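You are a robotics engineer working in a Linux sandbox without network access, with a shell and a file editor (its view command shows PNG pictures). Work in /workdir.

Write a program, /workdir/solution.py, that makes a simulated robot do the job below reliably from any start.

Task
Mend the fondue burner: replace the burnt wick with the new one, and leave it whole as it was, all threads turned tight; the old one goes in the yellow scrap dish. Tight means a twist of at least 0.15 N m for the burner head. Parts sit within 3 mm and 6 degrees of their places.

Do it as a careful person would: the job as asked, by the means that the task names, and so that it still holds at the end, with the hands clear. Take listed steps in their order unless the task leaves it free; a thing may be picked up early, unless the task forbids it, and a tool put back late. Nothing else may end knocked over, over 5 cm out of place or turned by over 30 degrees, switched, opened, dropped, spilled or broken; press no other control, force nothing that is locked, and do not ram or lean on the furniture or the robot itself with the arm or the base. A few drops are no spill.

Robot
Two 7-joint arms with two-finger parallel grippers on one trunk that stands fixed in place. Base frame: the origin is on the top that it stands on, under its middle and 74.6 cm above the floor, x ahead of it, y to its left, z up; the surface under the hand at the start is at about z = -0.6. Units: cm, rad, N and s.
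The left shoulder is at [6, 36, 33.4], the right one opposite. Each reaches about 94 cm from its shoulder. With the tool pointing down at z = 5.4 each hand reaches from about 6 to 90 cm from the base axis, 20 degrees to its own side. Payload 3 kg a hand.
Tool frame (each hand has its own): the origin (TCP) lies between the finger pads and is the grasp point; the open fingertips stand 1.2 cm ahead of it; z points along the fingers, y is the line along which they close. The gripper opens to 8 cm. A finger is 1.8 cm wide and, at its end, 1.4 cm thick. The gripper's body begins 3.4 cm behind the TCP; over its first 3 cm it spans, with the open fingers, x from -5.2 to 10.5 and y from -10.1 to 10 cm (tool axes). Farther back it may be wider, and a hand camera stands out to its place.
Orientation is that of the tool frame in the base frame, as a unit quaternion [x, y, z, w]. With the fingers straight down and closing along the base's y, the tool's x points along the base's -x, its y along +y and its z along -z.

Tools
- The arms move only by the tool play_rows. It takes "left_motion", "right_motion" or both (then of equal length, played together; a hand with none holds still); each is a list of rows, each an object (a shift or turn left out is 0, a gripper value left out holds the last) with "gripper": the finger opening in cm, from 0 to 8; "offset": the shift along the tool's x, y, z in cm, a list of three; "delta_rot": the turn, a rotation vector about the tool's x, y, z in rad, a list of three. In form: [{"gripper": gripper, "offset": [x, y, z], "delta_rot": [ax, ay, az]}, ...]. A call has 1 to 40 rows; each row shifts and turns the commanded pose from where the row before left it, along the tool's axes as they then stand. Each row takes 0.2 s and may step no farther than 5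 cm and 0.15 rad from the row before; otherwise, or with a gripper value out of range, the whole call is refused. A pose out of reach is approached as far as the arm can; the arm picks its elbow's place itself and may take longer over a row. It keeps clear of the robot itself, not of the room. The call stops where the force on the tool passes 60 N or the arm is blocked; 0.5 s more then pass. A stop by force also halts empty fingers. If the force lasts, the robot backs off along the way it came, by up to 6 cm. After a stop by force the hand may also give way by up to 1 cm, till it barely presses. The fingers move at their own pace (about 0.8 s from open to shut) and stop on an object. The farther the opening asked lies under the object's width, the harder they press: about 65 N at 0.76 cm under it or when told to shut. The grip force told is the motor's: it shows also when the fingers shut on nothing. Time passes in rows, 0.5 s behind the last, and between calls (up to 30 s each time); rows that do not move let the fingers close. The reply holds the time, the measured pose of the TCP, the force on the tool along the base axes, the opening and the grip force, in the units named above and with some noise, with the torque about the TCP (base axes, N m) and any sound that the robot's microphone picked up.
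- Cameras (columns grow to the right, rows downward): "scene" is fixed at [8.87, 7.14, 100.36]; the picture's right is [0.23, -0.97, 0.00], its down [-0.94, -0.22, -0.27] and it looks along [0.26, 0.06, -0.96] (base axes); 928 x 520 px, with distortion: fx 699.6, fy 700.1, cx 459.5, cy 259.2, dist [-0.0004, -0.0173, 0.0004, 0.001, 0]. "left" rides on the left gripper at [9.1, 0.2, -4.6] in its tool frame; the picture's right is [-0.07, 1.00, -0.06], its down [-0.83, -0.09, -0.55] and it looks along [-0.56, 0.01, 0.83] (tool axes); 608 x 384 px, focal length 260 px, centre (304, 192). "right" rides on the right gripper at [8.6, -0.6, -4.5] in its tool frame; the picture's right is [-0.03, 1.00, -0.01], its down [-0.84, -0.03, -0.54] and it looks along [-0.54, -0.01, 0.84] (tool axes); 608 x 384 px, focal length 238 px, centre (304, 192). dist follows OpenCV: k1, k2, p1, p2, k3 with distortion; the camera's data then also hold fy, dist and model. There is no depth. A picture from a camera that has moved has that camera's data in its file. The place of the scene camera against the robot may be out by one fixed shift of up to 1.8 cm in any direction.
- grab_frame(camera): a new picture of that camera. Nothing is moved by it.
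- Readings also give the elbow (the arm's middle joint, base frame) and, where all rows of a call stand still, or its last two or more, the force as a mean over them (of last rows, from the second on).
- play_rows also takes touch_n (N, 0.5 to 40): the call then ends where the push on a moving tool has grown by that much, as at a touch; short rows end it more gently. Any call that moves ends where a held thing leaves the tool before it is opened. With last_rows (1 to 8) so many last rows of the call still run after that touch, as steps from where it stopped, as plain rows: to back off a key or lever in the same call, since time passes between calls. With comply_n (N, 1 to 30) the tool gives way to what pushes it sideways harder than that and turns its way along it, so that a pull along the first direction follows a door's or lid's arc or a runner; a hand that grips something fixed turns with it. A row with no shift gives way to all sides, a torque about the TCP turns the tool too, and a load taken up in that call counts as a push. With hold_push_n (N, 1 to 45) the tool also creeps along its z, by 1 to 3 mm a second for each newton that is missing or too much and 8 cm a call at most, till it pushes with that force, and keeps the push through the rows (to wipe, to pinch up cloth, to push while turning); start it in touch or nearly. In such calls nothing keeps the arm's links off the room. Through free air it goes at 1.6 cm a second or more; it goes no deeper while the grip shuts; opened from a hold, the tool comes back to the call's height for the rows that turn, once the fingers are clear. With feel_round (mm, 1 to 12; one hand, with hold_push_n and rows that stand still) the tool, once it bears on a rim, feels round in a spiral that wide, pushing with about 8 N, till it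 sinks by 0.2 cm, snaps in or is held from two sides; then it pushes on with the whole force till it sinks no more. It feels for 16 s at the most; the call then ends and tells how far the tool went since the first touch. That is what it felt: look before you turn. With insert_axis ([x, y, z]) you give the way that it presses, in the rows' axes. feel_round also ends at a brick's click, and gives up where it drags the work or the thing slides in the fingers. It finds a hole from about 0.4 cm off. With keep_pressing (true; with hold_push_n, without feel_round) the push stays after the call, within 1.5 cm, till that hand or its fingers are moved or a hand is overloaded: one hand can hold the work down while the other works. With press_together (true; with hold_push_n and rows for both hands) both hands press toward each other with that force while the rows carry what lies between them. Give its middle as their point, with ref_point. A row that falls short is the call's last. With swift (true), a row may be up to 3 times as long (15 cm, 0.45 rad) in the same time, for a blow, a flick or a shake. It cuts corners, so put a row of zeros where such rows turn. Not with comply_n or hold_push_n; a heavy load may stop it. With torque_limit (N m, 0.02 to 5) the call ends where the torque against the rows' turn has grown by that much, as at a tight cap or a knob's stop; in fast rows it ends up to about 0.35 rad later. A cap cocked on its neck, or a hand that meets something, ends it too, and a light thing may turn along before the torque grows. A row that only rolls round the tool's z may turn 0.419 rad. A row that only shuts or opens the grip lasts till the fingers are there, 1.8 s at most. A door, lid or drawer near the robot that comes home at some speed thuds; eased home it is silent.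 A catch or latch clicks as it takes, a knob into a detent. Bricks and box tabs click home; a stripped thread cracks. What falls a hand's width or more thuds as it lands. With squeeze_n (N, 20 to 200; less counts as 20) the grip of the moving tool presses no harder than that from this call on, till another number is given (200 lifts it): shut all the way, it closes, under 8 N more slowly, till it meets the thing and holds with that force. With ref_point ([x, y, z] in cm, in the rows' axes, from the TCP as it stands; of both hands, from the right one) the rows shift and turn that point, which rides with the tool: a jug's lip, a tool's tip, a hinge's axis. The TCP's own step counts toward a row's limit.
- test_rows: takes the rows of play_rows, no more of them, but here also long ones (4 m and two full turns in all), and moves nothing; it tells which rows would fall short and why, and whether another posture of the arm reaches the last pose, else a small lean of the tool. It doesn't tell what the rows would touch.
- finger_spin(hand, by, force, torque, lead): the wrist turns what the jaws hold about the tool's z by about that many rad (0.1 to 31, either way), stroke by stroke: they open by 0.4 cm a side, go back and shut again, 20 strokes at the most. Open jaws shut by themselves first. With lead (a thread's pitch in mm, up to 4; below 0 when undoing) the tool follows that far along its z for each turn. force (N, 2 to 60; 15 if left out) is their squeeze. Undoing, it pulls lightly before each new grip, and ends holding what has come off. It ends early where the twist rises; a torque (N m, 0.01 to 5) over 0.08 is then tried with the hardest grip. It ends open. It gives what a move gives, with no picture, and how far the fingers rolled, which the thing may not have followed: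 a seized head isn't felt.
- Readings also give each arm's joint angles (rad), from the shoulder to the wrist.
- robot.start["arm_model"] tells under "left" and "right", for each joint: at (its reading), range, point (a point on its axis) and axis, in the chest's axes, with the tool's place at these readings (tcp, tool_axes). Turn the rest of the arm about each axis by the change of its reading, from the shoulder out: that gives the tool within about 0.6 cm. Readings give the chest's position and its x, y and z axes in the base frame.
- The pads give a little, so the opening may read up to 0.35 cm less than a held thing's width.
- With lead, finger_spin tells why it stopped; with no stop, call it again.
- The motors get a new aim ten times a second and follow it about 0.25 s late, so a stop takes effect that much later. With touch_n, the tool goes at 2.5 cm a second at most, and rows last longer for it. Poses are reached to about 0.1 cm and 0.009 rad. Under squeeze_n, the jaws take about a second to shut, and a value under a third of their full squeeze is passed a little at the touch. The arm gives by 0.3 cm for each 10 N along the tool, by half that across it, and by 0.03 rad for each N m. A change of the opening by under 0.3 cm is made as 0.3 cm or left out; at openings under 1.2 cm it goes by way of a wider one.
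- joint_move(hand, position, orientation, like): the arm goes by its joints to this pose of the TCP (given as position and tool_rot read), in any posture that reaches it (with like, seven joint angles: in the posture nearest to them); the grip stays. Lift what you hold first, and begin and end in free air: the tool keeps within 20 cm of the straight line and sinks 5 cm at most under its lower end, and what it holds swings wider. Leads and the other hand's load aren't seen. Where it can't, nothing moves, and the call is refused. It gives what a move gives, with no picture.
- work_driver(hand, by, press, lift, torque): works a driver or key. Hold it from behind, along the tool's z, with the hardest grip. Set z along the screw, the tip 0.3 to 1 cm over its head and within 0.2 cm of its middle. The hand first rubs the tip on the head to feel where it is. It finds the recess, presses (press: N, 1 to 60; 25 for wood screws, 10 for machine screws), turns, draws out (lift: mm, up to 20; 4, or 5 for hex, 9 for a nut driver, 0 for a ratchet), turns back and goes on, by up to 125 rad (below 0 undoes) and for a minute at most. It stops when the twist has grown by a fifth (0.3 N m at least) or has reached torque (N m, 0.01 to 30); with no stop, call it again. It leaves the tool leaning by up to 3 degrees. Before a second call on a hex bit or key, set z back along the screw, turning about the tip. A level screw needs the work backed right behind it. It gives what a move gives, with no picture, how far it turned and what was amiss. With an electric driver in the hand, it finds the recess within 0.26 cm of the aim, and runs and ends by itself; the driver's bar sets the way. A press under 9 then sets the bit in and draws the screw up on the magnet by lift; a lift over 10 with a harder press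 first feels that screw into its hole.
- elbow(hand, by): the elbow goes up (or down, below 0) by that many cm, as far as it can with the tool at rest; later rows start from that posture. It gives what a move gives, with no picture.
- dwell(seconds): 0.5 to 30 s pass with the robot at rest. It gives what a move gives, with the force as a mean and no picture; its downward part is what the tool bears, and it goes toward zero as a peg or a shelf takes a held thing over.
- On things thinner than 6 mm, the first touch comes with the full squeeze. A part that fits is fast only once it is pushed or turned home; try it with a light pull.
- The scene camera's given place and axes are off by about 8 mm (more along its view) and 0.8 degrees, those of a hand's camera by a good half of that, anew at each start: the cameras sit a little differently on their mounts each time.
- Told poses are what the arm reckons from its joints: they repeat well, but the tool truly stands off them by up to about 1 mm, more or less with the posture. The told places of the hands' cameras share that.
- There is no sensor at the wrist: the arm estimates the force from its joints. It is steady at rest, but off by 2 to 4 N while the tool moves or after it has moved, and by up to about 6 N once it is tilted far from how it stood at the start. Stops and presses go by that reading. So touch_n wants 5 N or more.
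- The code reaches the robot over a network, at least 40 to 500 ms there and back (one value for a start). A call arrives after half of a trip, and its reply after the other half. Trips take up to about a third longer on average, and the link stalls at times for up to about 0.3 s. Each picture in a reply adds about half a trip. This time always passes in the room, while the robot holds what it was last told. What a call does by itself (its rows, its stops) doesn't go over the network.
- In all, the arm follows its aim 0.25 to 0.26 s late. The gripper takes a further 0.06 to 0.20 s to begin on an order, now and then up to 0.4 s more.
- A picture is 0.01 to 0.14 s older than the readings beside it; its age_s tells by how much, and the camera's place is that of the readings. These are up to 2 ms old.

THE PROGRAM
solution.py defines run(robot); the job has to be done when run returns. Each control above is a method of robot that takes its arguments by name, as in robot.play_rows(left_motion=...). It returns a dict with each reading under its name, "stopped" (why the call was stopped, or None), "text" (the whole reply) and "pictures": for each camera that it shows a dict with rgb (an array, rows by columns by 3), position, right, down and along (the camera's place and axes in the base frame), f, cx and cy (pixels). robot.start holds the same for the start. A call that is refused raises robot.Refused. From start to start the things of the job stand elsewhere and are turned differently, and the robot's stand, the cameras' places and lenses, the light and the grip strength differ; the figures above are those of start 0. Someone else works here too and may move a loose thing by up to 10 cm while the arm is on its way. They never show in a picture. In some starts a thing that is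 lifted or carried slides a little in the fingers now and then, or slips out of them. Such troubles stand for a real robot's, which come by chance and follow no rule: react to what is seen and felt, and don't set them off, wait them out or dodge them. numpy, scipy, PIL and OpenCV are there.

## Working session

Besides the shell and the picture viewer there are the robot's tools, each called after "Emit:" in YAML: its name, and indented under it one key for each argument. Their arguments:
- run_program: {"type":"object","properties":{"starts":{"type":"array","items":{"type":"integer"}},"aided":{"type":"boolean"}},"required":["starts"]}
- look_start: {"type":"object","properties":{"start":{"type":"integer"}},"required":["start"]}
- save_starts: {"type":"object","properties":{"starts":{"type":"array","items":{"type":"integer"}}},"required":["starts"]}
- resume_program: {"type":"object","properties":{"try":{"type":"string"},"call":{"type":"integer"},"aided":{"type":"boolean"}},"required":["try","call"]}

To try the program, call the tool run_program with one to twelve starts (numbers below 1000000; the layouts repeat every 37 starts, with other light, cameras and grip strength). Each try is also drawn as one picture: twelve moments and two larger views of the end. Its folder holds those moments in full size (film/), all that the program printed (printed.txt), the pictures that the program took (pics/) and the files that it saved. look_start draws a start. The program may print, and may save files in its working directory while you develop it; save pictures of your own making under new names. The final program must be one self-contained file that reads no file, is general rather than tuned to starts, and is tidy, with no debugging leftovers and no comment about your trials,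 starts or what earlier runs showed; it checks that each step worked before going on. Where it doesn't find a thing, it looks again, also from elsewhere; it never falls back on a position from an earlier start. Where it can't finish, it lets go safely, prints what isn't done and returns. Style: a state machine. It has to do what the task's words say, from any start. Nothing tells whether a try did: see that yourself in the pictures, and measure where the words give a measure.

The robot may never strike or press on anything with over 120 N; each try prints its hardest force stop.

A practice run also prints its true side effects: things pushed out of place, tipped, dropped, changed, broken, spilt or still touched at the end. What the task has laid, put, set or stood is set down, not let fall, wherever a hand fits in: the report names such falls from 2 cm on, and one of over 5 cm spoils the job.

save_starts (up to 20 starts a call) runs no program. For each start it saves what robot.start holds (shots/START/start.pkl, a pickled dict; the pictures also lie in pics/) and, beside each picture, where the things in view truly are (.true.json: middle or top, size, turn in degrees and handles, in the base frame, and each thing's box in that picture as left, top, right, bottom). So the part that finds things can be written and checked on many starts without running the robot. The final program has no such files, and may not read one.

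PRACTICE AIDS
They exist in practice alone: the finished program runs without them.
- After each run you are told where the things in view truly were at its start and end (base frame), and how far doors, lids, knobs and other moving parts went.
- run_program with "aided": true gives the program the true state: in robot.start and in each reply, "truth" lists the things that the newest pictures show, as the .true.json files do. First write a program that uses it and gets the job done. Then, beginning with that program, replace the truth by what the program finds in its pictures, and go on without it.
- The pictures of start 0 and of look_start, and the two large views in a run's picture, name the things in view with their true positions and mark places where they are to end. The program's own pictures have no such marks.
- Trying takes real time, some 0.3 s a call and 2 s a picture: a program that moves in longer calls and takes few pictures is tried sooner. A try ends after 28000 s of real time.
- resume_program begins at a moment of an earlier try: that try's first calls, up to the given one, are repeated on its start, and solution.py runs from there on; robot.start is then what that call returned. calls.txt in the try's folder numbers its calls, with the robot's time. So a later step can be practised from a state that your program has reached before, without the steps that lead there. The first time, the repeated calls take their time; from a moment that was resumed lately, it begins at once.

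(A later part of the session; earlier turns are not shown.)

```bash
cd /workdir && cat src/e_arm.py src/f_handling.py
```

```text
# ---------------------------------------------------------------- the arms

OVERHEAD = 44.0
ROWS_PER_CALL = 40
ARM_GIVE = 0.02  # cm for each newton along the tool, where the arm is stiffest

# Steps per row of 0.2 s.
BRISK, STEADY, GENTLE, CREEP = 3.5, 1.8, 0.4, 0.1
SINKING, AMONG_THINGS = 1.0, 15.0  # under this height the hand comes down so slowly that a stop by force is soft


def pointing_down(yaw, lean=0.0):
    """Tool axes with the camera facing along yaw. A positive lean tips the hand away from its camera."""
    return turn(yaw * UP) @ np.diag([-1.0, 1.0, -1.0]) @ turn([0, lean, 0])


class Arm:
    """One arm, with what it holds. It keeps the held thing's place in `things` up to date."""

    def __init__(self, robot, side, things):
        self.robot, self.side, self.things = robot, side, things
        self.outward = 1 if side == "left" else -1
        self.shoulder = np.add(robot.start["chest position"], robot.start["arm_model"][side]["point"][0])
        self.camera_error = np.zeros(7)
        self.calibrated = False
        self.held = None
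        self.held_pose = None  # in the tool frame
        self.held_width = 0.0
        self.read(robot.start)

    def read(self, reply):
        def reading(name):
            return np.asarray(reply[f"{self.side}_{name}"], float)

        self.pose = pose(reading("position"), Rotation.from_quat(reading("tool_rot")).as_matrix())
        self.aim = self.pose
        self.width, self.joints = float(reading("width")), reading("joint angles")
        self.push, self.twist = (-reading(name) @ self.pose[:3, 2] for name in ("ft_force", "wrist_torque"))
        self.stopped = reply["stopped"] or ""
        if self.held:
            self.hold(self.held, self.held_pose)
            if self.width < self.held_width - 0.6 or "left the tool" in self.stopped:
                lost, self.held = self.held, None
                raise Mishap(f"the {lost} slipped out of the fingers")

    def hold(self, name, held_pose):
        self.held, self.held_pose = name, held_pose
        self.things[name] = self.things[name]._replace(pose=self.pose @ held_pose)

    def easy_yaw(self, point):
        """The yaw that leaves the wrist in the middle of its range."""
        return bearing(point - self.shoulder) - 0.8 * self.outward

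    def wind_up(self, tool):
        return wrap(bearing(tool[:3, 1]) - np.pi / 2 - self.easy_yaw(tool[:3, 3]))

    def way(self, goals, step, twist=0.14, sink=SINKING):
        """Poses from the present aim through the goals, swinging round the shoulder and keeping the wrist in range."""
        poses, by_joint = [self.aim], self.outward * (self.joints[6] + 0.8)
        wound = by_joint + wrap(self.wind_up(self.aim) - by_joint)
        for end in goals:
            start = poses[-1]
            near, far = start[:3, 3] - self.shoulder, end[:3, 3] - self.shoulder
            sweep = wrap(bearing(far) - bearing(near))
            winding = wrap(self.wind_up(end) - wound)
            if abs(wound + winding) > max(abs(wound), np.pi) + 0.3:
                winding = self.wind_up(end) - wound
            spin, wound = sweep + winding, wound + winding
            lean = rotvec_of(start[:3, :3].T @ turn(-spin * UP) @ end[:3, :3])
            stretch = turn(-sweep * UP) @ far - near
            length = np.hypot(np.linalg.norm(stretch), sweep * np.linalg.norm([near[:2], far[:2]], axis=1).max())
            descent = -stretch[2] * (end[2, 3] < AMONG_THINGS)
            count = int(max(length / step, descent / sink, (abs(spin) + np.linalg.norm(lean)) / twist)) + 1
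            poses += [pose(self.shoulder + turn(share * sweep * UP) @ (near + share * stretch),
                           turn(share * spin * UP) @ start[:3, :3] @ turn(share * lean))
                      for share in np.arange(1, count + 1) / count]
        return poses[1:]

    def rows_to(self, poses):
        steps = [inverse(before) @ after for before, after in zip([self.aim, *poses], poses)]
        return [{"offset": step[:3, 3].tolist(), "delta_rot": rotvec_of(step[:3, :3]).tolist()} for step in steps]

    def can_reach(self, *goals):
        rows = self.rows_to(self.way(goals, step=15, twist=0.6, sink=15))
        return "fall short" not in self.robot.test_rows(**{f"{self.side}_motion": rows})["text"]

    def play(self, rows, aim=None, **options):
        """Play rows that should end at the aim. The aim is kept, drawn a little toward the reading, unless missed."""
        self.read(self.robot.play_rows(**{f"{self.side}_motion": rows}, **options))
        if aim is not None and not self.stopped and self.is_at(aim):
            error = inverse(aim) @ self.pose
            self.aim = aim @ pose(0.2 * error[:3, 3], turn(0.2 * rotvec_of(error[:3, :3])))

    def is_at(self, goal):
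        distance, angle = apart(goal, self.pose)
        return distance < 0.3 and angle < 0.03

    def follow(self, poses, **options):
        for first in range(0, len(poses), ROWS_PER_CALL):
            stretch = poses[first:first + ROWS_PER_CALL]
            self.play(self.rows_to(stretch), stretch[-1], **options)
            if self.stopped or not self.is_at(stretch[-1]):
                break

    def move(self, *goals, step=STEADY):
        """Go through free air. If that fails, come back the same way."""
        poses = [self.aim, *self.way(goals, step), goals[-1]]
        self.follow(poses[1:])
        if not self.stopped and not self.is_at(goals[-1]) and apart(goals[-1], self.pose)[0] < 2:
            self.follow(self.way(goals[-1:], step) + [goals[-1]])
        if self.stopped or apart(goals[-1], self.pose)[0] > 0.6:
            trouble = self.stopped or "out of reach"
            got_to = np.argmin([np.dot(apart(each, self.pose), (1, 15)) for each in poses])
            self.follow(self.way(poses[:got_to][::-1], step))
            raise Mishap(f"the {self.side} hand did not get to where it was sent: {trouble}")

    def feel_to(self, goal, slow_for=1.2):
        """Go toward a pose till the tool bears on something. Tells whether it did."""
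        distance = apart(goal, self.aim)[0]
        early = shifted(goal, (self.aim[:3, 3] - goal[:3, 3]) * min(1, slow_for / max(distance, 0.01)))
        for end, step, touch in ((early, GENTLE, 8), (goal, CREEP, 6)):
            self.follow(self.way([end], step), touch_n=touch)
            if "robot's body" in self.stopped:
                raise NoRoom(f"the {self.side} arm comes too close to the robot")
        return bool(self.stopped)

    def bear(self, push):
        """Press along the tool on what it touches, or ease off, to about this push."""
        for _ in range(4):
            if abs(push - self.push) > 5:
                self.play([{"offset": [0, 0, ARM_GIVE * (push - self.push) / 4]}] * 4 + [{}] * 3)

    def twist_at_rest(self):
        """The reading wanders, so take its mean over a while."""
        twists = []
        for _ in range(8):
            self.read(self.robot.dwell(seconds=1.5))
            twists.append(self.twist)
        return np.mean(twists)

    def roll(self, angle, lead=0.0, twist=0.12):
        """Turn about the tool's z, clockwise if positive, following a thread of this lead."""
        count = int(abs(angle) / twist) + 1
        row = {"offset": [0, 0, lead * angle / (2 * np.pi) / count], "delta_rot": [0, 0, angle / count]}
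        self.play([row] * count)
        if self.stopped:
            raise Mishap(f"the turn was {self.stopped}")

    def feel_round(self):
        """Feel in a spiral for the way in, where the held part has come down on a rim."""
        self.play([{}] * 3, hold_push_n=10, feel_round=3)
        self.bear(3)

    def spin(self, **how):
        self.read(self.robot.finger_spin(hand=self.side, **how))

    def open(self, width):
        self.held = None
        if abs(width - self.width) > 0.3:
            self.play([{"gripper": float(min(width, 8))}, {}], self.aim)

    def shut(self, squeeze):
        self.play([{"gripper": 0}, {}], self.aim, squeeze_n=squeeze)
        self.held_width = self.width

    def is_contorted(self):
        return abs(self.joints[2]) > 1.0

    def straighten(self):
        """Rows let the shoulder's joints drift against each other. Set them straight again, with the tool at rest."""
        if self.is_contorted():
            swung, wound = bearing(self.aim[:3, 3] - self.shoulder), self.wind_up(self.aim)
            straight = [-self.outward * swung, 0, 0, 2.1, 0, 1.1, self.outward * wound - 0.8]
            self.read(self.robot.joint_move(hand=self.side, position=self.aim[:3, 3].tolist(), like=straight,
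                                            orientation=Rotation.from_matrix(self.aim[:3, :3]).as_quat().tolist()))

    def fly_to(self, point, lean=0.0):
        """Go up, above all that stands on the table, and across."""
        for stop in (self.aim, pose(point, pointing_down(self.easy_yaw(point), lean))):
            stretched_by = max(flat_distance(stop[:3, 3], self.shoulder) - 70, 0)
            self.move(at_height(stop, OVERHEAD - 1.5 * stretched_by), step=BRISK)
            self.straighten()

    def withdraw(self):
        self.fly_to(self.shoulder + 38 * heading(0.55 * self.outward))

    def look(self):
        picture = self.robot.grab_frame(camera=self.side)["pictures"][self.side]
        return View(picture, self.camera_error, [Body(fingers(self.width), self.pose)])


# ---------------------------------------------------------------- handling

LOOK_FROM, HOVER, ABOVE_SEAT = 14.0, 4.0, 3.2
STROKE = 2.4
HOLD_DOWN, HOLD_LIGHTLY = 32, 22  # pushes that keep the loose stand from turning with a tight and a loose head
STUCK_FROM = 8  # a pull well over the weight of any one part
BETWEEN_THE_ARMS = np.array([34.0, 0.0, 0.0])
YAWS = np.arange(0, 2 * np.pi, np.pi / 18)
LEANS = np.arange(-0.6, 1.1, 0.15)

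# The axis of a held thing, in the tool frame, that is easiest to stand upright: the camera's side leans least far.
HANDIEST_AXIS = turn([0, -0.15, 0]) @ -UP

# From where a hand's camera is calibrated on the burner: outward turn of the wrist, lean, and distance of the TCP.
CALIBRATION_VIEWS = ((0.0, 0.3, 25), (1.4, 0.3, 19), (0.5, 0.3, 12), (-0.8, 0.0, 12), (-1.4, 0.0, 18))


def grasps_by_spokes(kind, body):
    """Take the pot support by a spoke, best with the camera over its far side."""
    return [(yaw + 10 * abs(lean), pose(apply(body.matrix @ frame, kind.grip + 0.7 * abs(lean) * UP),
                                        (body.pose @ frame)[:3, :3] @ pointing_down(yaw, lean)))
            for frame, yaw, lean in product(all_round(3), (0, np.pi), LEANS[:-3:2])]


def grasps_standing(kind, body):
    """Take a round thing by its top, best from straight above."""
    axis = body.pose[:3, 2] * np.sign(body.pose[2, 2])
    grip = body.middle + (kind.grip[2] - kind.shape.height / 2) * body.scale * axis
    return [(4 * abs(lean), pose(grip + 0.3 * abs(lean) * axis, turn(swing(UP, axis)) @ pointing_down(yaw, lean)))
            for yaw, lean in product(YAWS + yaw_of(body.pose), LEANS)]


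def grasps_lying(kind, body):
    """Take a tumbled thing across its widest part, leaning so that it can be righted; failing that, by its ends."""
    widest = max(kind.shape.solids, key=lambda solid: solid.radius)
    grasps = []
    for quarter, skew, lean in product(range(4), (0, -0.15, 0.15, -0.3, 0.3), LEANS):
        axes = pointing_down(bearing(body.pose[:3, 2]) + quarter * np.pi / 2 + skew, lean)
        grip = body.middle if quarter % 2 else apply(body.matrix, (widest.low + widest.high) / 2 * UP)
        handiness = body.pose[:3, 2] @ axes @ HANDIEST_AXIS
        handiness = abs(handiness) if kind.two_way else handiness
        cost = 4 * abs(skew) + abs(lean) + 3 * (quarter % 2) - 7 * min(handiness, 0.6)
        grasps.append((cost, backed_off(pose(grip, axes), 0.4)))
        if quarter % 2 and kind.two_way:
            grasps.append((cost + 2, pose(grip + 1.6 * UP, axes)))
    return grasps


class Handler:
    """Looks for things, picks them up and puts them down, with one arm at work and the other out of the way."""

    def __init__(self, robot):
        self.robot = robot
        self.place = Workplace()
        self.arms = [Arm(robot, side, self.place.things) for side in ("left", "right")]
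        self.arm = None
        self.last_choice = None  # an arm and a tool pose
        self.shunned = []  # the choices after which the present step went wrong

    @property
    def held(self):
        return self.arm and self.arm.held

    # ---- choosing an arm

    def other_shoulder(self, arm):
        return self.arms[arm is self.arms[0]].shoulder

    def ease(self, arm, points):
        """How far inside the region in which an arm works freely, with its tool pointing down, each point lies."""
        points, board = np.asarray(points), self.place.board
        radius = flat_distance(points, arm.shoulder)
        ease = np.minimum(radius - 34, 75 - radius)
        if apply(inverse(board), arm.shoulder)[0] > self.place.board_half[0]:
            # It stands in line with the leaflet, which its shoulder would brush if it swung far round.
            ease = np.minimum(ease, 20 * ((points - arm.shoulder) @ board[:3, 1] / radius - 0.45))
        return ease

    def use(self, arm):
        if arm is not self.arm or arm.is_contorted():
            self.withdraw()
            self.arm = arm
            arm.fly_to(self.place.things[STAND].position)
        if not arm.calibrated:
            self.calibrate()

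    def use_arm_for(self, *points):
        def fitness(arm):
            mishaps = sum(arm is who for who, _ in self.shunned)
            return min(self.ease(arm, points).min(), 3) + 1.5 * (arm is self.arm) + 0.2 * arm.calibrated - mishaps

        if not self.held:
            self.use(max(self.arms, key=fitness))

    def withdraw(self):
        if self.arm:
            for tool in self.way_out(self.arm.aim):
                self.travel(at_height(tool, OVERHEAD))
            self.arm.withdraw()
            self.arm = None

    def calibrate(self):
        """Find the camera's error, and the burner's place and size, from several pictures of the burner."""
        arm, place = self.arm, self.place
        first = not any(each.calibrated for each in self.arms)
        middle, views = place.body(STAND).middle, []
        for wind_up, lean, distance in CALIBRATION_VIEWS:
            axes = pointing_down(arm.easy_yaw(middle) + arm.outward * wind_up, lean)
            arm.move(backed_off(pose(middle, axes), distance), step=BRISK)
            views.append(self.look())
        spread = spreads((1, 1, 0.8 if first else 0.1), (0, 0, 0.1), size=0.04 * first,
                         camera=(0.5, 0.5, 0.5, 0.012, 0.012, 0.012, 0.004))
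        sightings = place.sightings(STAND, views[0], middle, 2 * TILE)
        guesses = sightings[1:3] + [body._replace(pose=pose(body.position, axes)) for body in sightings[:1]
                                    for axes in place.ways_to_rest(STAND, middle, fallen=False)]
< truncated lines 307-459 >
...ing(-inward * arm.outward)
                arm.fly_to(point, lean=0.4)
                view = arm.look()
                arm.withdraw()
                yield view

    def wide_views(self):
        """Pictures that take in much: the scene camera's, then the hand's from high over the board."""
        yield self.scene_view()
        for along in (0, 0.6, -0.6):
            point = apply(self.place.board, (-4, along * self.place.board_half[1], 0))
            self.use_arm_for(point)
            with suppress(NoRoom):
                yield self.look_at(point, 30)

    def places_to_try(self, name):
        """Where to look for a thing: where it was last, then wherever the wide pictures show its like."""
        place, tried = self.place, []
        if name in place.things:
            yield place.things[name]
        for view in self.wide_views():
            count = len(tried)
            for body in place.sightings(name, place.singled_out(name, view), place.board[:3, 3], 45, fallen=False):
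                new = all(flat_distance(body.position, point) > 6 for point in tried)
                if new and len(tried) < count + 2:
                    tried.append(body.position)
                    yield body

    def look_for(self, name, guess, goal):
        """Look at a place, and move over what shows there. Gives the merit of the match, and the picture."""
        place = self.place
        place.things[name] = guess
        with suppress(NoRoom):
            for _ in range(3):
                top = place.ground(place.things[name].middle, name) + KINDS[name].shape.height * UP
                self.use_arm_for(top, goal)
                view = self.look_at(top, 10 if name == STAND else LOOK_FROM)
                merit = place.spot(name, view)
                if not merit or flat_distance(place.things[name].middle, top) < 4:
                    return merit, view
        return 0, None

    def find(self, name):
        """Bring a hand over a thing, or over the burner that it is part of, and see how it lies. Gives the picture."""
        place, goal = self.place, self.place.goal(name)
        name, doubtful = place.whole_of(name), []
        for guess in self.places_to_try(name):
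            merit, view = self.look_for(name, guess, goal)
            if merit > PLAUSIBLE:
                return view
            doubtful.append((merit, place.things[name]))
        if place.accept(name, doubtful):
            merit, view = self.look_for(name, place.things[name], goal)
            if merit:
                return view
        raise Mishap(f"the {name} is nowhere to be seen")

    def check_hold(self, view):
        """See how the held thing sits in the fingers now."""
        arm = self.arm
        body, others = self.place.things[arm.held], self.place.all_but(arm.held)
        roll = 0.02 if KINDS[arm.held].period else 0
        best = fit([view], body, others, spreads((0.03, 0.03, 0.03), (0.005, 0.005, roll)), FROM_NEAR, arm.pose)
        for slid_by in (0, 1.2):
            slid = fit([view], body.moved(pose(slid_by * arm.pose[:3, 2])), others,
                       spreads((0.4, 0.05, 0.4), (0.02, 0.2, roll)), FROM_AFAR, arm.pose)
            if slid.score > best.score + 0.05 + 0.1 * slid_by:
                best = slid
        arm.hold(arm.held, inverse(arm.pose) @ best.body.pose)

    # ---- picking up and putting down

    def hover_over(self, name):
        tool = self.plan_grasp(name)
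        self.arm.open(self.opening_for(name, tool))
        self.travel(backed_off(tool, HOVER))
        return tool

    def grasp(self, name):
        """Shut the fingers on a thing, after a look from above and one from close by."""
        place, whole = self.place, self.place.whole_of(name)
        from_above = self.find(name)
        if whole != STAND:
            on_plate = flat_distance(place.things[name].position, place.things[STAND].position) < PLATE.radius
            place.spot(STAND, from_above, least=0 if on_plate else LIKELY)  # it may have been moved into the way
        self.hover_over(name)
        if not place.confirm(whole, [from_above, self.look()]):
            place.doubt(whole)
            raise Mishap(f"the {name} is no longer where it was")
        self.close_on(name, self.hover_over(name))

    def close_on(self, name, tool):
        """Go down round a thing and shut. On the head, the fingertips first feel for the shoulder under its collar."""
        arm, kind, body = self.arm, KINDS[name], self.place.body(name)
        tumbled = self.place.has_tumbled(name)
        by_collar = name == HEAD and not tumbled
        touched = arm.feel_to(backed_off(tool, -0.5 * by_collar))
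        if apart(arm.pose, tool)[0] > 0.45 + LONGEST_THREAD * by_collar:
            self.place.doubt(name)
            raise Mishap(f"the fingers met something before they were round the {name}")
        if touched:
            arm.move(backed_off(arm.aim, 0.08))
        arm.shut(kind.squeeze)
        width, leeway = (np.ptp(self.as_held(name).points[:, 1]), 0.6) if tumbled else (kind.width * body.scale, 0.35)
        if abs(arm.width - width) > leeway:
            self.place.doubt(name)
            raise Mishap(f"the fingers did not get hold of the {name}")

    def head_rise(self):
        """How far above its seat the head is, with the fingers shut on its collar."""
        return self.arm.pose[2, 3] - apply(self.place.seated(HEAD).matrix, KINDS[HEAD].grip)[2]

    def shift_grip(self, tool):
        arm = self.arm
        arm.open(KINDS[HEAD].opening)
        arm.move(backed_off(arm.aim, 0.3), backed_off(tool, 0.3))
        self.close_on(HEAD, tool)

    def unscrew(self):
        """Turn the grasped head back, stroke by stroke, till it has come up its thread and rises no more."""
        arm, risen = self.arm, -np.inf
        stroke_start = pose(arm.aim[:3, 3], pointing_down(arm.easy_yaw(arm.aim[:3, 3]) - STROKE / 2))
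        for _ in range(8):
            self.shift_grip(at_height(stroke_start, arm.pose[2, 3]))
            before, risen = risen, self.head_rise()
            at_the_top = SHORTEST_THREAD < risen < before + 0.55 * THREAD_PITCH * STROKE / (2 * np.pi)
            arm.bear(HOLD_LIGHTLY if risen > SHORTEST_THREAD / 2 else HOLD_DOWN)
            arm.roll(-STROKE / (3 if at_the_top else 1), THREAD_PITCH)
            arm.bear(0)
            if at_the_top:
                return
        raise Mishap("the burner head has not come up its thread")

    def run_down(self):
        """Spin the head, which stands on its thread, down till it begins to bind. The hand has to be on its axis."""
        arm, head = self.arm, self.place.things[HEAD]
        tool = pose(apply(head.matrix, KINDS[HEAD].grip), pointing_down(bearing(-arm.pose[:3, 0])))
        off_by, leaning = apart(tool, arm.pose)
        arm.held = None
        if off_by > 0.15 or leaning > 0.04:
            self.shift_grip(tool)
        for _ in range(3):
            arm.spin(by=16, force=40, lead=10 * THREAD_PITCH, torque=0.08)
            if arm.stopped:
                break

    def as_held(self, name):
        """A grasped thing in the tool frame. The flat pads have centred it and squared it up."""
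        body = self.place.body(name).moved(inverse(self.arm.pose))
        axis = body.pose[:3, 2]
        square = axis * ((0, 1, 0) if abs(axis[1]) > 0.7 else (1, 0, 1))
        turned = turn(swing(axis, square / np.linalg.norm(square)))
        if KINDS[name].two_way and square @ HANDIEST_AXIS < 0:
            turned = turn([0, np.pi, 0]) @ turned
        return body.moved(pose(body.middle * (1, 0, 1), turned) @ pose(-body.middle))

    def take(self, name):
        """Note that the grasped thing now goes with the hand. The head's depth in it has been felt."""
        self.place.unmount(name)
        body = self.as_held(name)
        felt = apply(body.matrix, KINDS[name].grip)[2] * (name == HEAD and tilt_of(-body.pose) < 0.1)
        self.arm.hold(name, shifted(body.pose, -felt * UP))

    def burner_came_along(self, since):
        """Whether the burner looks more as if it hung from the hand than as if it stood where it was."""
        arm, place, view = self.arm, self.place, self.look()
        stand, others = place.body(STAND), place.all_but(STAND)
        standing = fit([view], stand, others, spreads((0.5, 0.5, 0), (0, 0, 0.2)))
        hanging = fit([view], stand.moved(arm.pose @ inverse(since)), others,
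                      spreads((0.1, 0.1, 0), (0.2, 0.2, 0.2)), frame=arm.pose)
        if standing.score < max(hanging.score + 0.15, 0.6): print("lift", arm.held, round(standing.score, 2), round(hanging.score, 2))  #DEV
        if standing.score < max(hanging.score, 0.7 * FITS_WELL):
            return True
        place.spot(STAND, view, least=LIKELY)
        return False

    def lift(self):
        """Lift the held thing, off the burner bit by bit. If it still holds fast after a centimetre, set it back."""
        arm, name, low = self.arm, self.arm.held, self.arm.aim
        from_burner = self.place.on_burner(name)
        poses = np.array(arm.way([self.way_up()], 1.5 * CREEP))
        for stage in np.split(poses, (3, 6, 9)) if from_burner else [poses]:
            arm.follow([*stage, stage[-1]])
            should_be_free = apart(low, stage[-1])[0] > 1
            stuck = should_be_free and (arm.push < -STUCK_FROM or (from_burner and self.burner_came_along(low)))
            if stuck or arm.stopped:
                self.set_back(low)
                raise Mishap(f"the {name} does not come free")

    def set_back(self, tool):
        arm = self.arm
        for _ in range(3):  # a weight that goes off the hand feels like a touch
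            if arm.push < 5 and not arm.is_at(tool):
                arm.feel_to(tool)
        arm.bear(0)
        arm.held = None

    def pick_up(self, name):
        if self.held != name:
            self.grasp(name)
            if name == HEAD and self.place.on_burner(HEAD) and tilt_of(self.place.body(HEAD).pose) < 0.08:
                self.unscrew()
            self.take(name)
            self.lift()

    def pick_up_upright(self, name):
        """A thing that can only be taken aslant is first stood in the open and taken anew."""
        for _ in range(4):
            self.pick_up(name)
            if tilt_of(-self.arm.held_pose) < 0.1:
                return
            self.put_aside()
        raise Mishap(f"the {name} can't be taken upright")

    def let_go(self):
        arm = self.arm
        arm.open(arm.width + 1.0)
        arm.move(backed_off(arm.aim, HOVER), step=2 * GENTLE)

    def set_down(self, spots):
        arm = self.arm
        self.travel(shifted(self.plan_set_down(spots), ABOVE_SEAT * UP))
        self.check_hold(self.look())
        tool = self.plan_set_down(spots)
        self.travel(shifted(tool, ABOVE_SEAT * UP))
        touched = arm.feel_to(shifted(tool, -1.5 * UP), slow_for=2.3)
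        if not touched or arm.pose[2, 3] > tool[2, 3] + 1.0:
            raise Mishap(f"the {arm.held} did not come down on the spot")
        self.let_go()

    def can_take_again(self, name, spot):
        kind, obstacles = KINDS[name], self.place.obstacles(name)
        jaws = fingers(kind.opening)
        return any(min(self.gaps(pose(spot + kind.grip[2] * UP, pointing_down(yaw)), jaws, obstacles)) > 0.3
                   for yaw in YAWS[::2])

    def put_aside(self):
        name = self.arm.held
        spots, cost = self.place.free_spots(name)
        cost += 5 * np.maximum(2 - self.ease(self.arm, spots), 0)
        cost += 2 * np.maximum(28 - flat_distance(spots, self.other_shoulder(self.arm)), 0)
        cost += sum(10 * (flat_distance(spots, failed[:3, 3]) < 5) for _, failed in self.shunned)
        best = []
        for spot in spots[cost.argsort()]:
            if len(best) < 3 and all(flat_distance(spot, other) > 2.5 for other in best):
                if KINDS[name].period or self.can_take_again(name, spot):
                    best.append(spot)
        self.set_down(best)

    def put_straight_down(self):
        self.arm.feel_to(at_height(self.arm.aim, self.place.board[2, 3] - BOARD_THICKNESS))
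        self.let_go()

    def put_in_dish(self):
        place = self.place
        for _ in range(3):
            floor = place.things[DISH].position + DISH_FLOOR * UP
            self.travel(shifted(self.plan_set_down([floor]), 8 * UP))
            if place.spot(DISH, self.look()) and flat_distance(floor, place.things[DISH].position) < 4:
                return self.set_down([place.things[DISH].position + DISH_FLOOR * UP])
        raise Mishap("the dish is no longer where it was")

    def lower_onto_seat(self, short_by=0.0):
        """Bring the held part over the burner, line it up by sight, and lower it till it bears."""
        arm, place, name = self.arm, self.place, self.arm.held
        over_pins = max(KINDS[STAND].shape.height + 2 - KINDS[name].seat, ABOVE_SEAT)
        self.travel(shifted(self.plan_seating(), over_pins * UP))
        for height, then in ((over_pins, ABOVE_SEAT), (ABOVE_SEAT, ABOVE_SEAT - 0.4)):
            view = self.look()
            self.check_hold(view)
            if not place.spot(STAND, view):
                raise Mishap("the burner is no longer where it was")
            tool = self.plan_seating()
            arm.move(shifted(tool, height * UP), shifted(tool, then * UP))

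        def too_high():
            return place.things[name].position[2] > place.seated(name).position[2] + short_by + 0.25

        for _ in range(3):  # the force is read so roughly that a touch may be none
            if too_high() and arm.push < 15:
                arm.feel_to(shifted(tool, -0.5 * UP), slow_for=2.4)
        if too_high():
            arm.feel_round()
        if too_high():
            raise Mishap(f"the {name} does not go down onto its seat")

    def check_seat(self, name):
        """Look at a part from close by and from higher up. If it sits where it belongs, note that and tell so."""
        arm, place = self.arm, self.place
        views = [self.look()]
        arm.move(backed_off(arm.aim, 7))
        views.append(self.look())
        place.unmount(name)
        place.things[name] = place.seated(name)
        if place.confirm(STAND, views) and place.confirm(name, views):
            body = place.things[name]
            if np.linalg.norm(body.middle - place.seated(name).middle) < 0.28 and tilt_of(body.pose) < 0.09:
                place.mount(name)
        return name in place.mounted

    def turn_burner(self, angle):
        """Turn the whole burner about its axis, by the pot support in the fingers."""
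        stand = self.place.things[STAND]
        motions = [pose(stand.position, turn(share * angle * UP)) @ pose(-stand.position)
                   for share in np.linspace(0, 1, 20)]
        self.choose([(0, motions[-1] @ self.arm.aim)], SUPPORT)
        self.arm.move(*(motion @ self.arm.aim for motion in motions))
        self.place.things[STAND] = stand.moved(motions[-1])
```

```bash
cd /workdir && sed -n 125,290p src/f_handling.py
```

```text
            place.measure_leaflet(views)

    # ---- planning

    def gaps(self, tool, jaws, obstacles):
        """How far the hand's body and the fingers stay from the things round them and from the ground."""
        obstacles = obstacles[flat_distance(obstacles, tool[:3, 3]) < 25]
        bodies = Body(PALM, tool), Body(jaws, tool)
        lowest = [points[points[:, 2] < points[:, 2].min() + 1.5] for points in (body.points for body in bodies)]
        return [min(body.gap_to(obstacles), np.min(points[:, 2] - self.place.level(points)))
                for body, points in zip(bodies, lowest)]

    def awkwardness(self, tool, jaws, obstacles):
        """What speaks against a tool pose: little room, much turning, an earlier mishap. It is inf without room."""
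        arm = self.arm
        if tilt_of(-tool) > 1.1:
            return np.inf
        palm_gap, finger_gap = self.gaps(tool, jaws, obstacles)
        if palm_gap < 0.2 or finger_gap < -0.1:
            return np.inf
        arm_gap = flat_distance(apply(tool, PALM.points), self.other_shoulder(arm)).min()
        distance, angle = apart(tool, arm.aim)
        return (0.1 * arm.wind_up(tool) ** 2 + (0.6 if distance < 1.5 * HOVER else 0.1) * angle
                - 0.3 * min(palm_gap, 3) - 0.5 * min(finger_gap, 1) - 12 * min(finger_gap, 0.3) - 2 * min(arm_gap, 11)
                + sum(np.less(apart(tool, failed), (6, 0.6)).all() for _, failed in self.shunned))

    def choose(self, options, to_grasp=None):
        """Of (cost, tool pose) pairs, the best pose that is clear of all other things and within reach."""
        def jaws(tool):
            return fingers(self.opening_for(to_grasp, tool) if to_grasp else self.arm.width + 1)

        obstacles = self.place.obstacles(but=to_grasp or self.arm.held)
        tools = np.array([tool for _, tool in options])
        costs = np.array([cost + self.awkwardness(tool, jaws(tool), obstacles) for cost, tool in options])
        for _ in range(min(np.isfinite(costs).sum(), 50)):
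            best = costs.argmin()
            tool = tools[best]
            if min(self.gaps(backed_off(tool, HOVER), jaws(tool), obstacles)) > 0 and self.can_get_to(tool):
                self.last_choice = self.arm, tool
                return tool
            costs += 0.4 * (np.abs(tools - tool)[:, :3, :3].max((1, 2)) < 0.27)
            costs[best] = np.inf
        raise NoRoom(f"there is no room for the {self.arm.side} hand there")

    def shun_last_choice(self):
        if self.last_choice:
            self.shunned.append(self.last_choice)

    def can_get_to(self, tool):
        hover = backed_off(tool, HOVER)
        approach = self.way_out(hover) or [backed_off(hover, HOVER)]
        return self.arm.can_reach(*self.way_out(self.arm.aim), *approach, hover, backed_off(tool, -0.5))

    def opening_for(self, name, tool):
        if self.place.has_tumbled(name):
            return round(2 * np.abs(apply(inverse(tool), self.place.body(name).points)[:, 1]).max() + 1.1, 1)
        return KINDS[name].opening

    def plan_grasp(self, name):
        kind, body = KINDS[name], self.place.body(name)
        grasps = grasps_by_spokes if kind.period else grasps_lying if self.place.has_tumbled(name) else grasps_standing
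        return self.choose(grasps(kind, body), name)

    def upright_at(self, spot, yaw, share=1.0):
        """The tool pose that stands the held thing on a spot, righted by the given share."""
        arm = self.arm
        axes = pointing_down(yaw) @ turn(share * swing(arm.held_pose[:3, 2], -UP))
        body = self.place.things[arm.held]._replace(pose=pose(axes=axes) @ arm.held_pose)
        return body.resting_at(spot).pose @ inverse(arm.held_pose)

    def plan_set_down(self, spots):
        """The pose that stands the held thing on the handiest of some spots, as nearly upright as there is room for."""
        shares = np.linspace(1, 0, int(tilt_of(-self.arm.held_pose) / 0.15) + 1)
        return self.choose([(0.3 * rank + 10 * (1 - share), self.upright_at(spot, yaw, share))
                            for (rank, spot), yaw, share in product(enumerate(spots), YAWS[::2], shares)])

    def plan_seating(self):
        """The pose that puts the held part on its seat; the pot support, if it can be, the way round that it was."""
        seat = self.place.seated(self.arm.held)
        if self.arm.held == SUPPORT:
            return self.choose([(cost, seat.pose @ frame @ inverse(self.arm.held_pose))
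                                for cost, frame in zip((0, 1.5, 1.5), all_round(3))])
        return self.choose([(0, self.upright_at(seat.position, yaw)) for yaw in YAWS + yaw_of(seat.pose)])

    def way_out(self, tool):
        """Close by the other arm a hand may neither rise nor turn: the pose by which it comes and goes, if any."""
        shifts = np.linspace(0, 1, 21)[:, None] * (BETWEEN_THE_ARMS - tool[:3, 3]) * (1, 1, 0)
        distances = flat_distance(tool[:3, 3] + shifts, self.other_shoulder(self.arm))
        return [shifted(tool, shifts[np.argmax(distances > 32)])] if distances[0] < 28 else []

    def way_up(self):
        tool = self.arm.aim
        return backed_off(tool, ABOVE_SEAT) if self.way_out(tool) else shifted(tool, ABOVE_SEAT * UP)

    def travel(self, goal):
        """Go to a pose, rising as far as it takes to pass over the burner and all else with what is held."""
        arm, stand = self.arm, self.place.things[STAND]
        lid = Tube(Colour.STEEL, PLATE.radius, *[KINDS[STAND].shape.height] * 2).surface()
        obstacles = np.vstack([self.place.obstacles(arm.held), apply(stand.matrix, lid)])
        moving = [Body(PALM, np.eye(4)), Body(fingers(arm.width), np.eye(4))]
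        moving += [self.place.things[arm.held]._replace(pose=arm.held_pose)] if arm.held else []

        def safe_height(tool):
            near = obstacles[flat_distance(obstacles, tool[:3, 3]) < 18]
            for z in np.arange(near[:, 2].max(initial=0) + 8, tool[2, 3] - 1, -1.0):
                if min(body.moved(at_height(tool, max(z, tool[2, 3]))).gap_to(near) for body in moving) < 1.0:
                    return z + 1
            return tool[2, 3]

        def route(*goals):
            way = [arm.aim, *arm.way(goals, 2.5)]
            heights = ndimage.maximum_filter1d([safe_height(tool) for tool in way], 3)
            heights = np.minimum(np.maximum.accumulate(heights), np.maximum.accumulate(heights[::-1])[::-1])
            return [*map(at_height, way, heights), goal]

        poses, detour = route(goal), self.way_out(arm.aim) + self.way_out(goal)
        if detour and not arm.can_reach(*poses[::len(poses) // 20 + 1]):
            poses = route(*detour, goal)
        arm.move(*poses, step=2.6)

    # ---- looking

    def look(self):
        return self.place.tuned(self.arm.look())

    def scene_view(self):
        self.withdraw()
        return self.place.tuned(View(self.robot.grab_frame(camera="scene")["pictures"]["scene"]))

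    def look_at(self, point, distance=LOOK_FROM):
        options = [(2 * lean, backed_off(pose(point, pointing_down(yaw, lean)), distance))
                   for yaw, lean in product(YAWS[::2], (0, 0.25, 0.5))]
        self.travel(self.choose(options))
        return self.look()

    def first_views(self):
        """Pictures in which to look for the burner: the scene camera's, then each hand's from high up."""
        self.arm = None
        for arm in self.arms:
            arm.withdraw()
        yield self.scene_view()
        for arm in self.arms:
            for inward in (0.2, 0.6, 1.0):
                point = arm.shoulder + 45 * heading(-inward * arm.outward)
                arm.fly_to(point, lean=0.4)
                view = arm.look()
                arm.withdraw()
                yield view

    def wide_views(self):
        """Pictures that take in much: the scene camera's, then the hand's from high over the board."""
        yield self.scene_view()
        for along in (0, 0.6, -0.6):
            point = apply(self.place.board, (-4, along * self.place.board_half[1], 0))
            self.use_arm_for(point)
            with suppress(NoRoom):
                yield self.look_at(point, 30)

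    def places_to_try(self, name):
        """Where to look for a thing: where it was last, then wherever the wide pictures show its like."""
        place, tried = self.place, []
        if name in place.things:
            yield place.things[name]
        for view in self.wide_views():
            count = len(tried)
            for body in place.sightings(name, place.singled_out(name, view), place.board[:3, 3], 45, fallen=False):
```

```bash
cd /workdir && cat src/g_machine.py; ls runs | tail -15; ls runs/051_start141; cat runs/051_start141/printed.txt
```

```text
# ---------------------------------------------------------------- the job

class State(Enum):
    SURVEY = "find the burner, the dish and the new wick"
    REMOVE_SUPPORT = "lift off the pot support"
    REMOVE_SNUFFER = "lift off the snuffer"
    LOOSEN_HEAD = "loosen the burner head"
    REMOVE_HEAD = "unscrew the burner head"
    SCRAP_WICK = "put the burnt wick in the scrap dish"
    FIT_WICK = "put the new wick in"
    FIT_HEAD = "screw the burner head on"
    TIGHTEN_HEAD = "tighten the burner head"
    FIT_SNUFFER = "put the snuffer back"
    FIT_SUPPORT = "put the pot support back"
    SQUARE_BURNER = "turn the burner back to how it stood"
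    INSPECT = "look the work over"
    CLEAR_HANDS = "take the hands away"
    DONE = "done"


TRIES_PER_STATE = 10
STAND_MAY_TURN = 0.35

# Twists in N m. Both lie well over the 0.15 asked for, since the reading is rough.
AT_THE_STOP = 0.62
SURELY_TIGHT = 0.3


class Job:
    """The state machine. Each state's method does one step, checks it and names the next state."""

    def __init__(self, robot):
        self.hands = Handler(robot)
        self.place = self.hands.place
        self.stand_yaw = None

    def run(self):
        state, tries = State.SURVEY, Counter()
        while state is not State.DONE:
            tries[state] += 1
            if tries[state] > TRIES_PER_STATE:
                return self.give_up(state)
            try:
                state = getattr(self, state.name.lower())()
                self.hands.shunned.clear()
                self.place.mirages.clear()
            except (Mishap, self.hands.robot.Refused) as trouble:
                print(f"Trying to {state.value}: {trouble}.")
                self.hands.shun_last_choice()
                self.safely(self.back_away)
        print("The new wick is in, the burner is whole with its head tight, and the burnt wick is in the dish.")

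    def safely(self, action):
        try:
            action()
        except (Mishap, self.hands.robot.Refused) as trouble:
            print(f"While getting clear: {trouble}.")

    def back_away(self):
        arm = self.hands.arm
        if arm and arm.pose[2, 3] < 20:
            if not arm.held and 0.5 < arm.width < arm.held_width + 0.5:
                arm.open(arm.width + 1.0)
            arm.move(self.hands.way_up(), step=2 * GENTLE)

    def give_up(self, state):
        hands = self.hands
        for way_to_let_go in (hands.put_aside, hands.put_straight_down):
            if hands.held:
                self.safely(way_to_let_go)
        self.safely(hands.withdraw)
        steps = list(State)
        print("Not done: " + "; ".join(step.value for step in steps[steps.index(state):-1]) + ".")

    def survey(self):
        hands, place = self.hands, self.place
        if not any(arm.calibrated for arm in hands.arms) and not any(map(place.find_burner, hands.first_views())):
            raise Mishap("the burner is nowhere to be seen")
        hands.find(DISH)
        hands.find(NEW_WICK)
        self.stand_yaw = yaw_of(place.things[STAND].pose)
        spots, cost = place.free_spots(SUPPORT)
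        hands.use_arm_for(spots[cost.argmin()], place.things[STAND].position)
        return State.REMOVE_SUPPORT

    def remove_support(self):
        self.hands.pick_up(SUPPORT)
        self.hands.put_aside()
        return State.REMOVE_SNUFFER

    def remove_snuffer(self):
        self.hands.pick_up(SNUFFER)
        self.hands.put_aside()
        return State.LOOSEN_HEAD

    def loosen_head(self):
        hands, place = self.hands, self.place
        hands.grasp(HEAD)
        stand = place.things[STAND].pose
        for _ in range(3):
            hands.arm.bear(HOLD_DOWN)
            hands.arm.roll(-0.23, THREAD_PITCH, twist=0.04)
        hands.arm.bear(0)
        hands.let_go()
        hands.find(STAND)
        if abs(wrap(apart(stand, place.things[STAND].pose)[1], THIRD)) > 0.35:
            raise Mishap("the stand turned along with the head")
        return State.REMOVE_HEAD

    def remove_head(self):
        self.hands.pick_up(HEAD)
        self.hands.put_aside()
        return State.SCRAP_WICK

    def scrap_wick(self):
        hands, place = self.hands, self.place
        if not hands.held:
            hands.find(DISH)
        hands.pick_up(OLD_WICK)
        hands.put_in_dish()
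        if not self.is_scrapped():
            raise Mishap("the burnt wick is not in the dish")
        return State.INSPECT if SUPPORT in place.mounted else State.FIT_WICK

    def is_scrapped(self):
        self.place.spot(DISH, self.hands.find(OLD_WICK))
        return self.place.in_dish(OLD_WICK)

    def fit(self, name):
        hands = self.hands
        hands.pick_up_upright(name)
        hands.lower_onto_seat()
        hands.let_go()
        if not hands.check_seat(name):
            raise Mishap(f"the {name} does not sit right")

    def fit_wick(self):
        self.fit(NEW_WICK)
        return State.FIT_HEAD

    def fit_head(self):
        hands = self.hands
        hands.pick_up_upright(HEAD)
        hands.lower_onto_seat(short_by=LONGEST_THREAD)
        hands.run_down()
        hands.let_go()
        if not hands.check_seat(HEAD):
            raise Mishap("the burner head has not run down its thread")
        return State.TIGHTEN_HEAD

    def tighten_head(self):
        """Turn in small steps, reading the twist at rest, till it shoots up or stays high as something slips."""
        hands = self.hands
        hands.grasp(HEAD)
        arm = hands.arm
        slack, twists = arm.twist_at_rest(), np.zeros(1)
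        arm.bear(HOLD_DOWN)
        while twists[-1] < AT_THE_STOP and np.sum(twists > SURELY_TIGHT) < 28 and len(twists) < 130:
            arm.roll(0.012, THREAD_PITCH)
            twists = np.append(twists, arm.twist - slack)
        arm.bear(0)
        print("tight", len(twists), round(hands.head_rise(), 2), " ".join("%.0f" % (100 * t) for t in twists[-6:]))  #DEV
        hands.let_go()
        if twists[-1] < AT_THE_STOP and np.sum(twists > SURELY_TIGHT) < 8:
            raise Mishap("the burner head is not tight yet")
        return State.FIT_SNUFFER

    def fit_snuffer(self):
        self.fit(SNUFFER)
        return State.FIT_SUPPORT

    def fit_support(self):
        self.fit(SUPPORT)
        return State.SQUARE_BURNER

    def square_burner(self):
        """If the stand has turned far along with the head, turn it back by the pot support."""
        def turned():
            return wrap(yaw_of(self.place.things[STAND].pose) - self.stand_yaw, THIRD)

        hands = self.hands
        hands.find(STAND)
        print("turned", round(turned(), 2))  #DEV
        if abs(turned()) > STAND_MAY_TURN:
            hands.grasp(SUPPORT)
            hands.turn_burner(-turned())
            hands.let_go()
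            if not hands.check_seat(SUPPORT):
                return State.FIT_SUPPORT
            if abs(turned()) > STAND_MAY_TURN:
                raise Mishap("the burner has not turned back")
        return State.INSPECT

    def inspect(self):
        return State.CLEAR_HANDS if self.is_scrapped() else State.SCRAP_WICK

    def clear_hands(self):
        self.hands.withdraw()
        return State.DONE


def run(robot):
    Job(robot).run()
050_start20
050_start26
050_start9
051_start136
051_start137
051_start138
051_start139
051_start140
051_start141
051_start142
051_start143
051_start144
051_start145
051_start146
051_start147
calls.txt
film
film.png
pics
printed.txt
solution.py
Trying to unscrew the burner head: the burner head has not come up its thread.
Trying to unscrew the burner head: the burner head has not come up its thread.
Trying to unscrew the burner head: the burner head has not come up its thread.
Trying to unscrew the burner head: the burner head has not come up its thread.
Trying to unscrew the burner head: the burner head has not come up its thread.
Trying to unscrew the burner head: the burner head has not come up its thread.
Trying to unscrew the burner head: the burner head has not come up its thread.
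Trying to unscrew the burner head: the burner head has not come up its thread.
Trying to unscrew the burner head: the burner head has not come up its thread.
Trying to unscrew the burner head: the burner head has not come up its thread.
Not done: unscrew the burner head; put the burnt wick in the scrap dish; put the new wick in; screw the burner head on; tighten the burner head; put the snuffer back; put the pot support back; turn the burner back to how it stood; look the work over; take the hands away.
```

View /workdir/runs/051_start141/film.png

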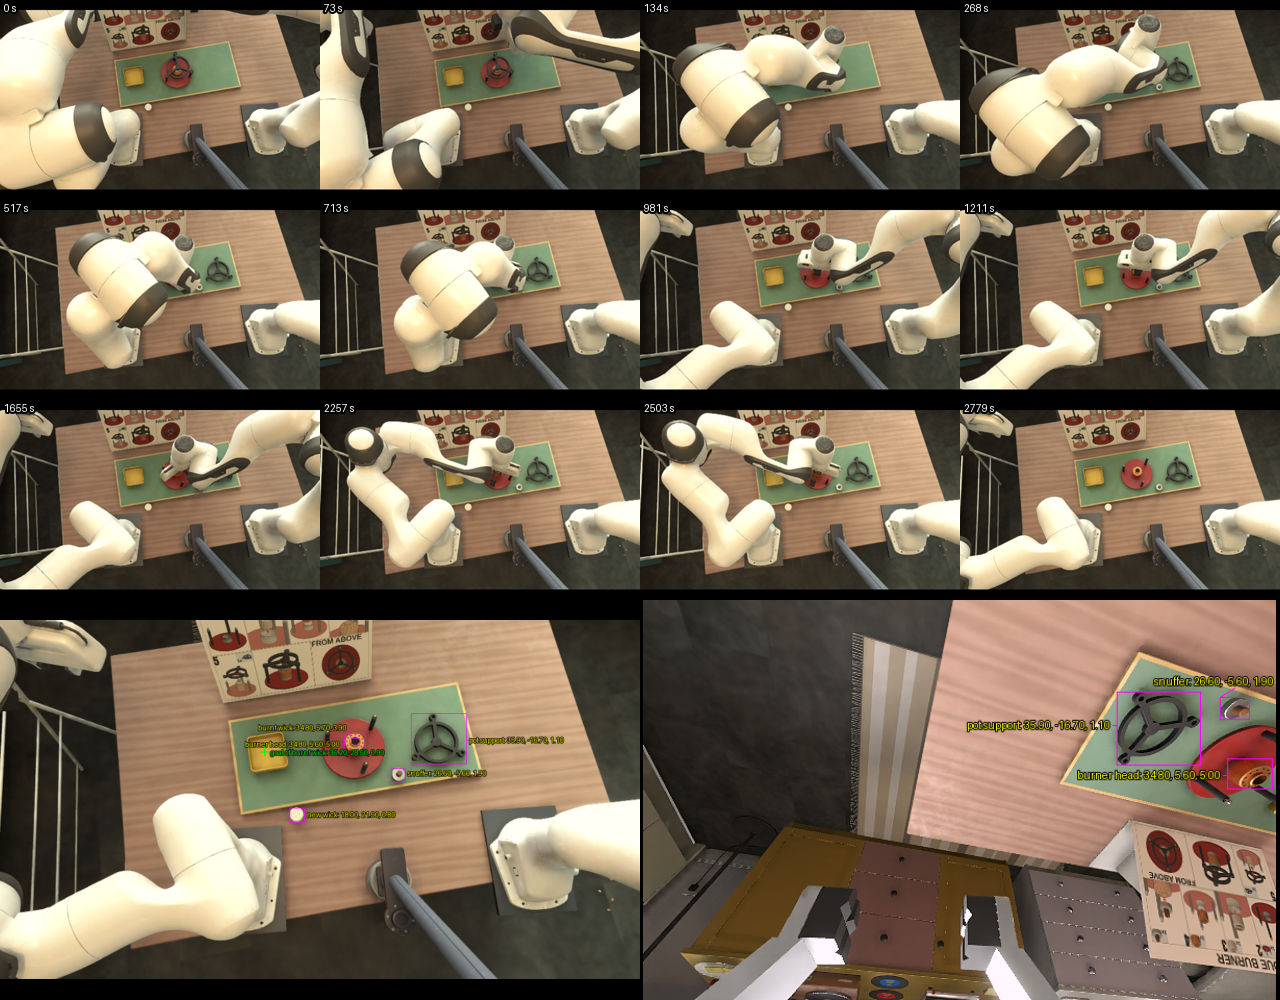

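```bash
cd /workdir; ls runs/051_start141/film runs/051_start141/pics | head -80; wc -l runs/051_start141/calls.txt; sed -n 1,10p runs/051_start141/calls.txt; cat dev/tail.py
```

```text
runs/051_start141/film:
00_0s.png
01_73s.png
02_134s.png
03_268s.png
04_517s.png
05_713s.png
06_981s.png
07_1211s.png
08_1655s.png
09_2257s.png
10_2503s.png
11_2779s.png

runs/051_start141/pics:
000_left.json
000_left.png
000_right.json
000_right.png
000_scene.json
000_scene.png
007_scene.json
007_scene.png
008_scene.json
008_scene.png
013_right.json
013_right.png
016_right.json
016_right.png
018_right.json
018_right.png
021_right.json
021_right.png
023_right.json
023_right.png
027_right.json
027_right.png
032_scene.json
032_scene.png
040_right.json
040_right.png
051_left.json
051_left.png
054_left.json
054_left.png
056_left.json
056_left.png
059_left.json
059_left.png
061_left.json
061_left.png
065_left.json
065_left.png
070_left.json
070_left.png
080_left.json
080_left.png
083_left.json
083_left.png
086_left.json
086_left.png
097_left.json
097_left.png
102_left.json
102_left.png
1114_left.json
1114_left.png
1117_left.json
1117_left.png
112_left.json
112_left.png
114_left.json
114_left.png
118_left.json
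118_left.png
1228_left.json
1228_left.png
1231_left.json
1231_left.png
128_left.json
1267 runs/051_start141/calls.txt
1 1.7 s play_rows
2 3.4 s play_rows
3 5.1 s play_rows
4 10.7 s play_rows
5 10.9 s grab_frame
6 11.4 s grab_frame
7 15.2 s play_rows
8 20.7 s play_rows
9 22.7 s play_rows
10 22.9 s grab_frame


# ======================= development wrapper (never part of the final file)
import pickle as _pk, time as _tm, traceback as _tb, sys as _sys
_real_run = run
_print = print
def print(*a, **k):
    t = ' '.join(map(str, a))
    if t.startswith('Trying to'): t = '! ' + t.split(': ', 1)[1].replace('the ', '')[:110]
    _print('DONE' if t.startswith('The new wick is in') else t, **k)
class _Log:
    def __init__(s, robot):
        s._r = robot; s.start = robot.start; s.Refused = robot.Refused; s.log = [('start', {}, robot.start)]
    def __getattr__(s, name):
        def call(**k):
            try: rep = getattr(s._r, name)(**k)
            except s._r.Refused as e:
                s.log.append((name, k, str(e))); raise
            s.log.append((name, k, rep)); return rep
        return call
def run(robot):
    r = _Log(robot); t0 = _tm.process_time()
    try: _real_run(r)
    except Exception: print(_tb.format_exc()[-900:])
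    finally:
        print('calls', len(r.log), 'cpu', round(_tm.process_time() - t0))
        _pk.dump(r.log, open('log.pkl', 'wb'))
```

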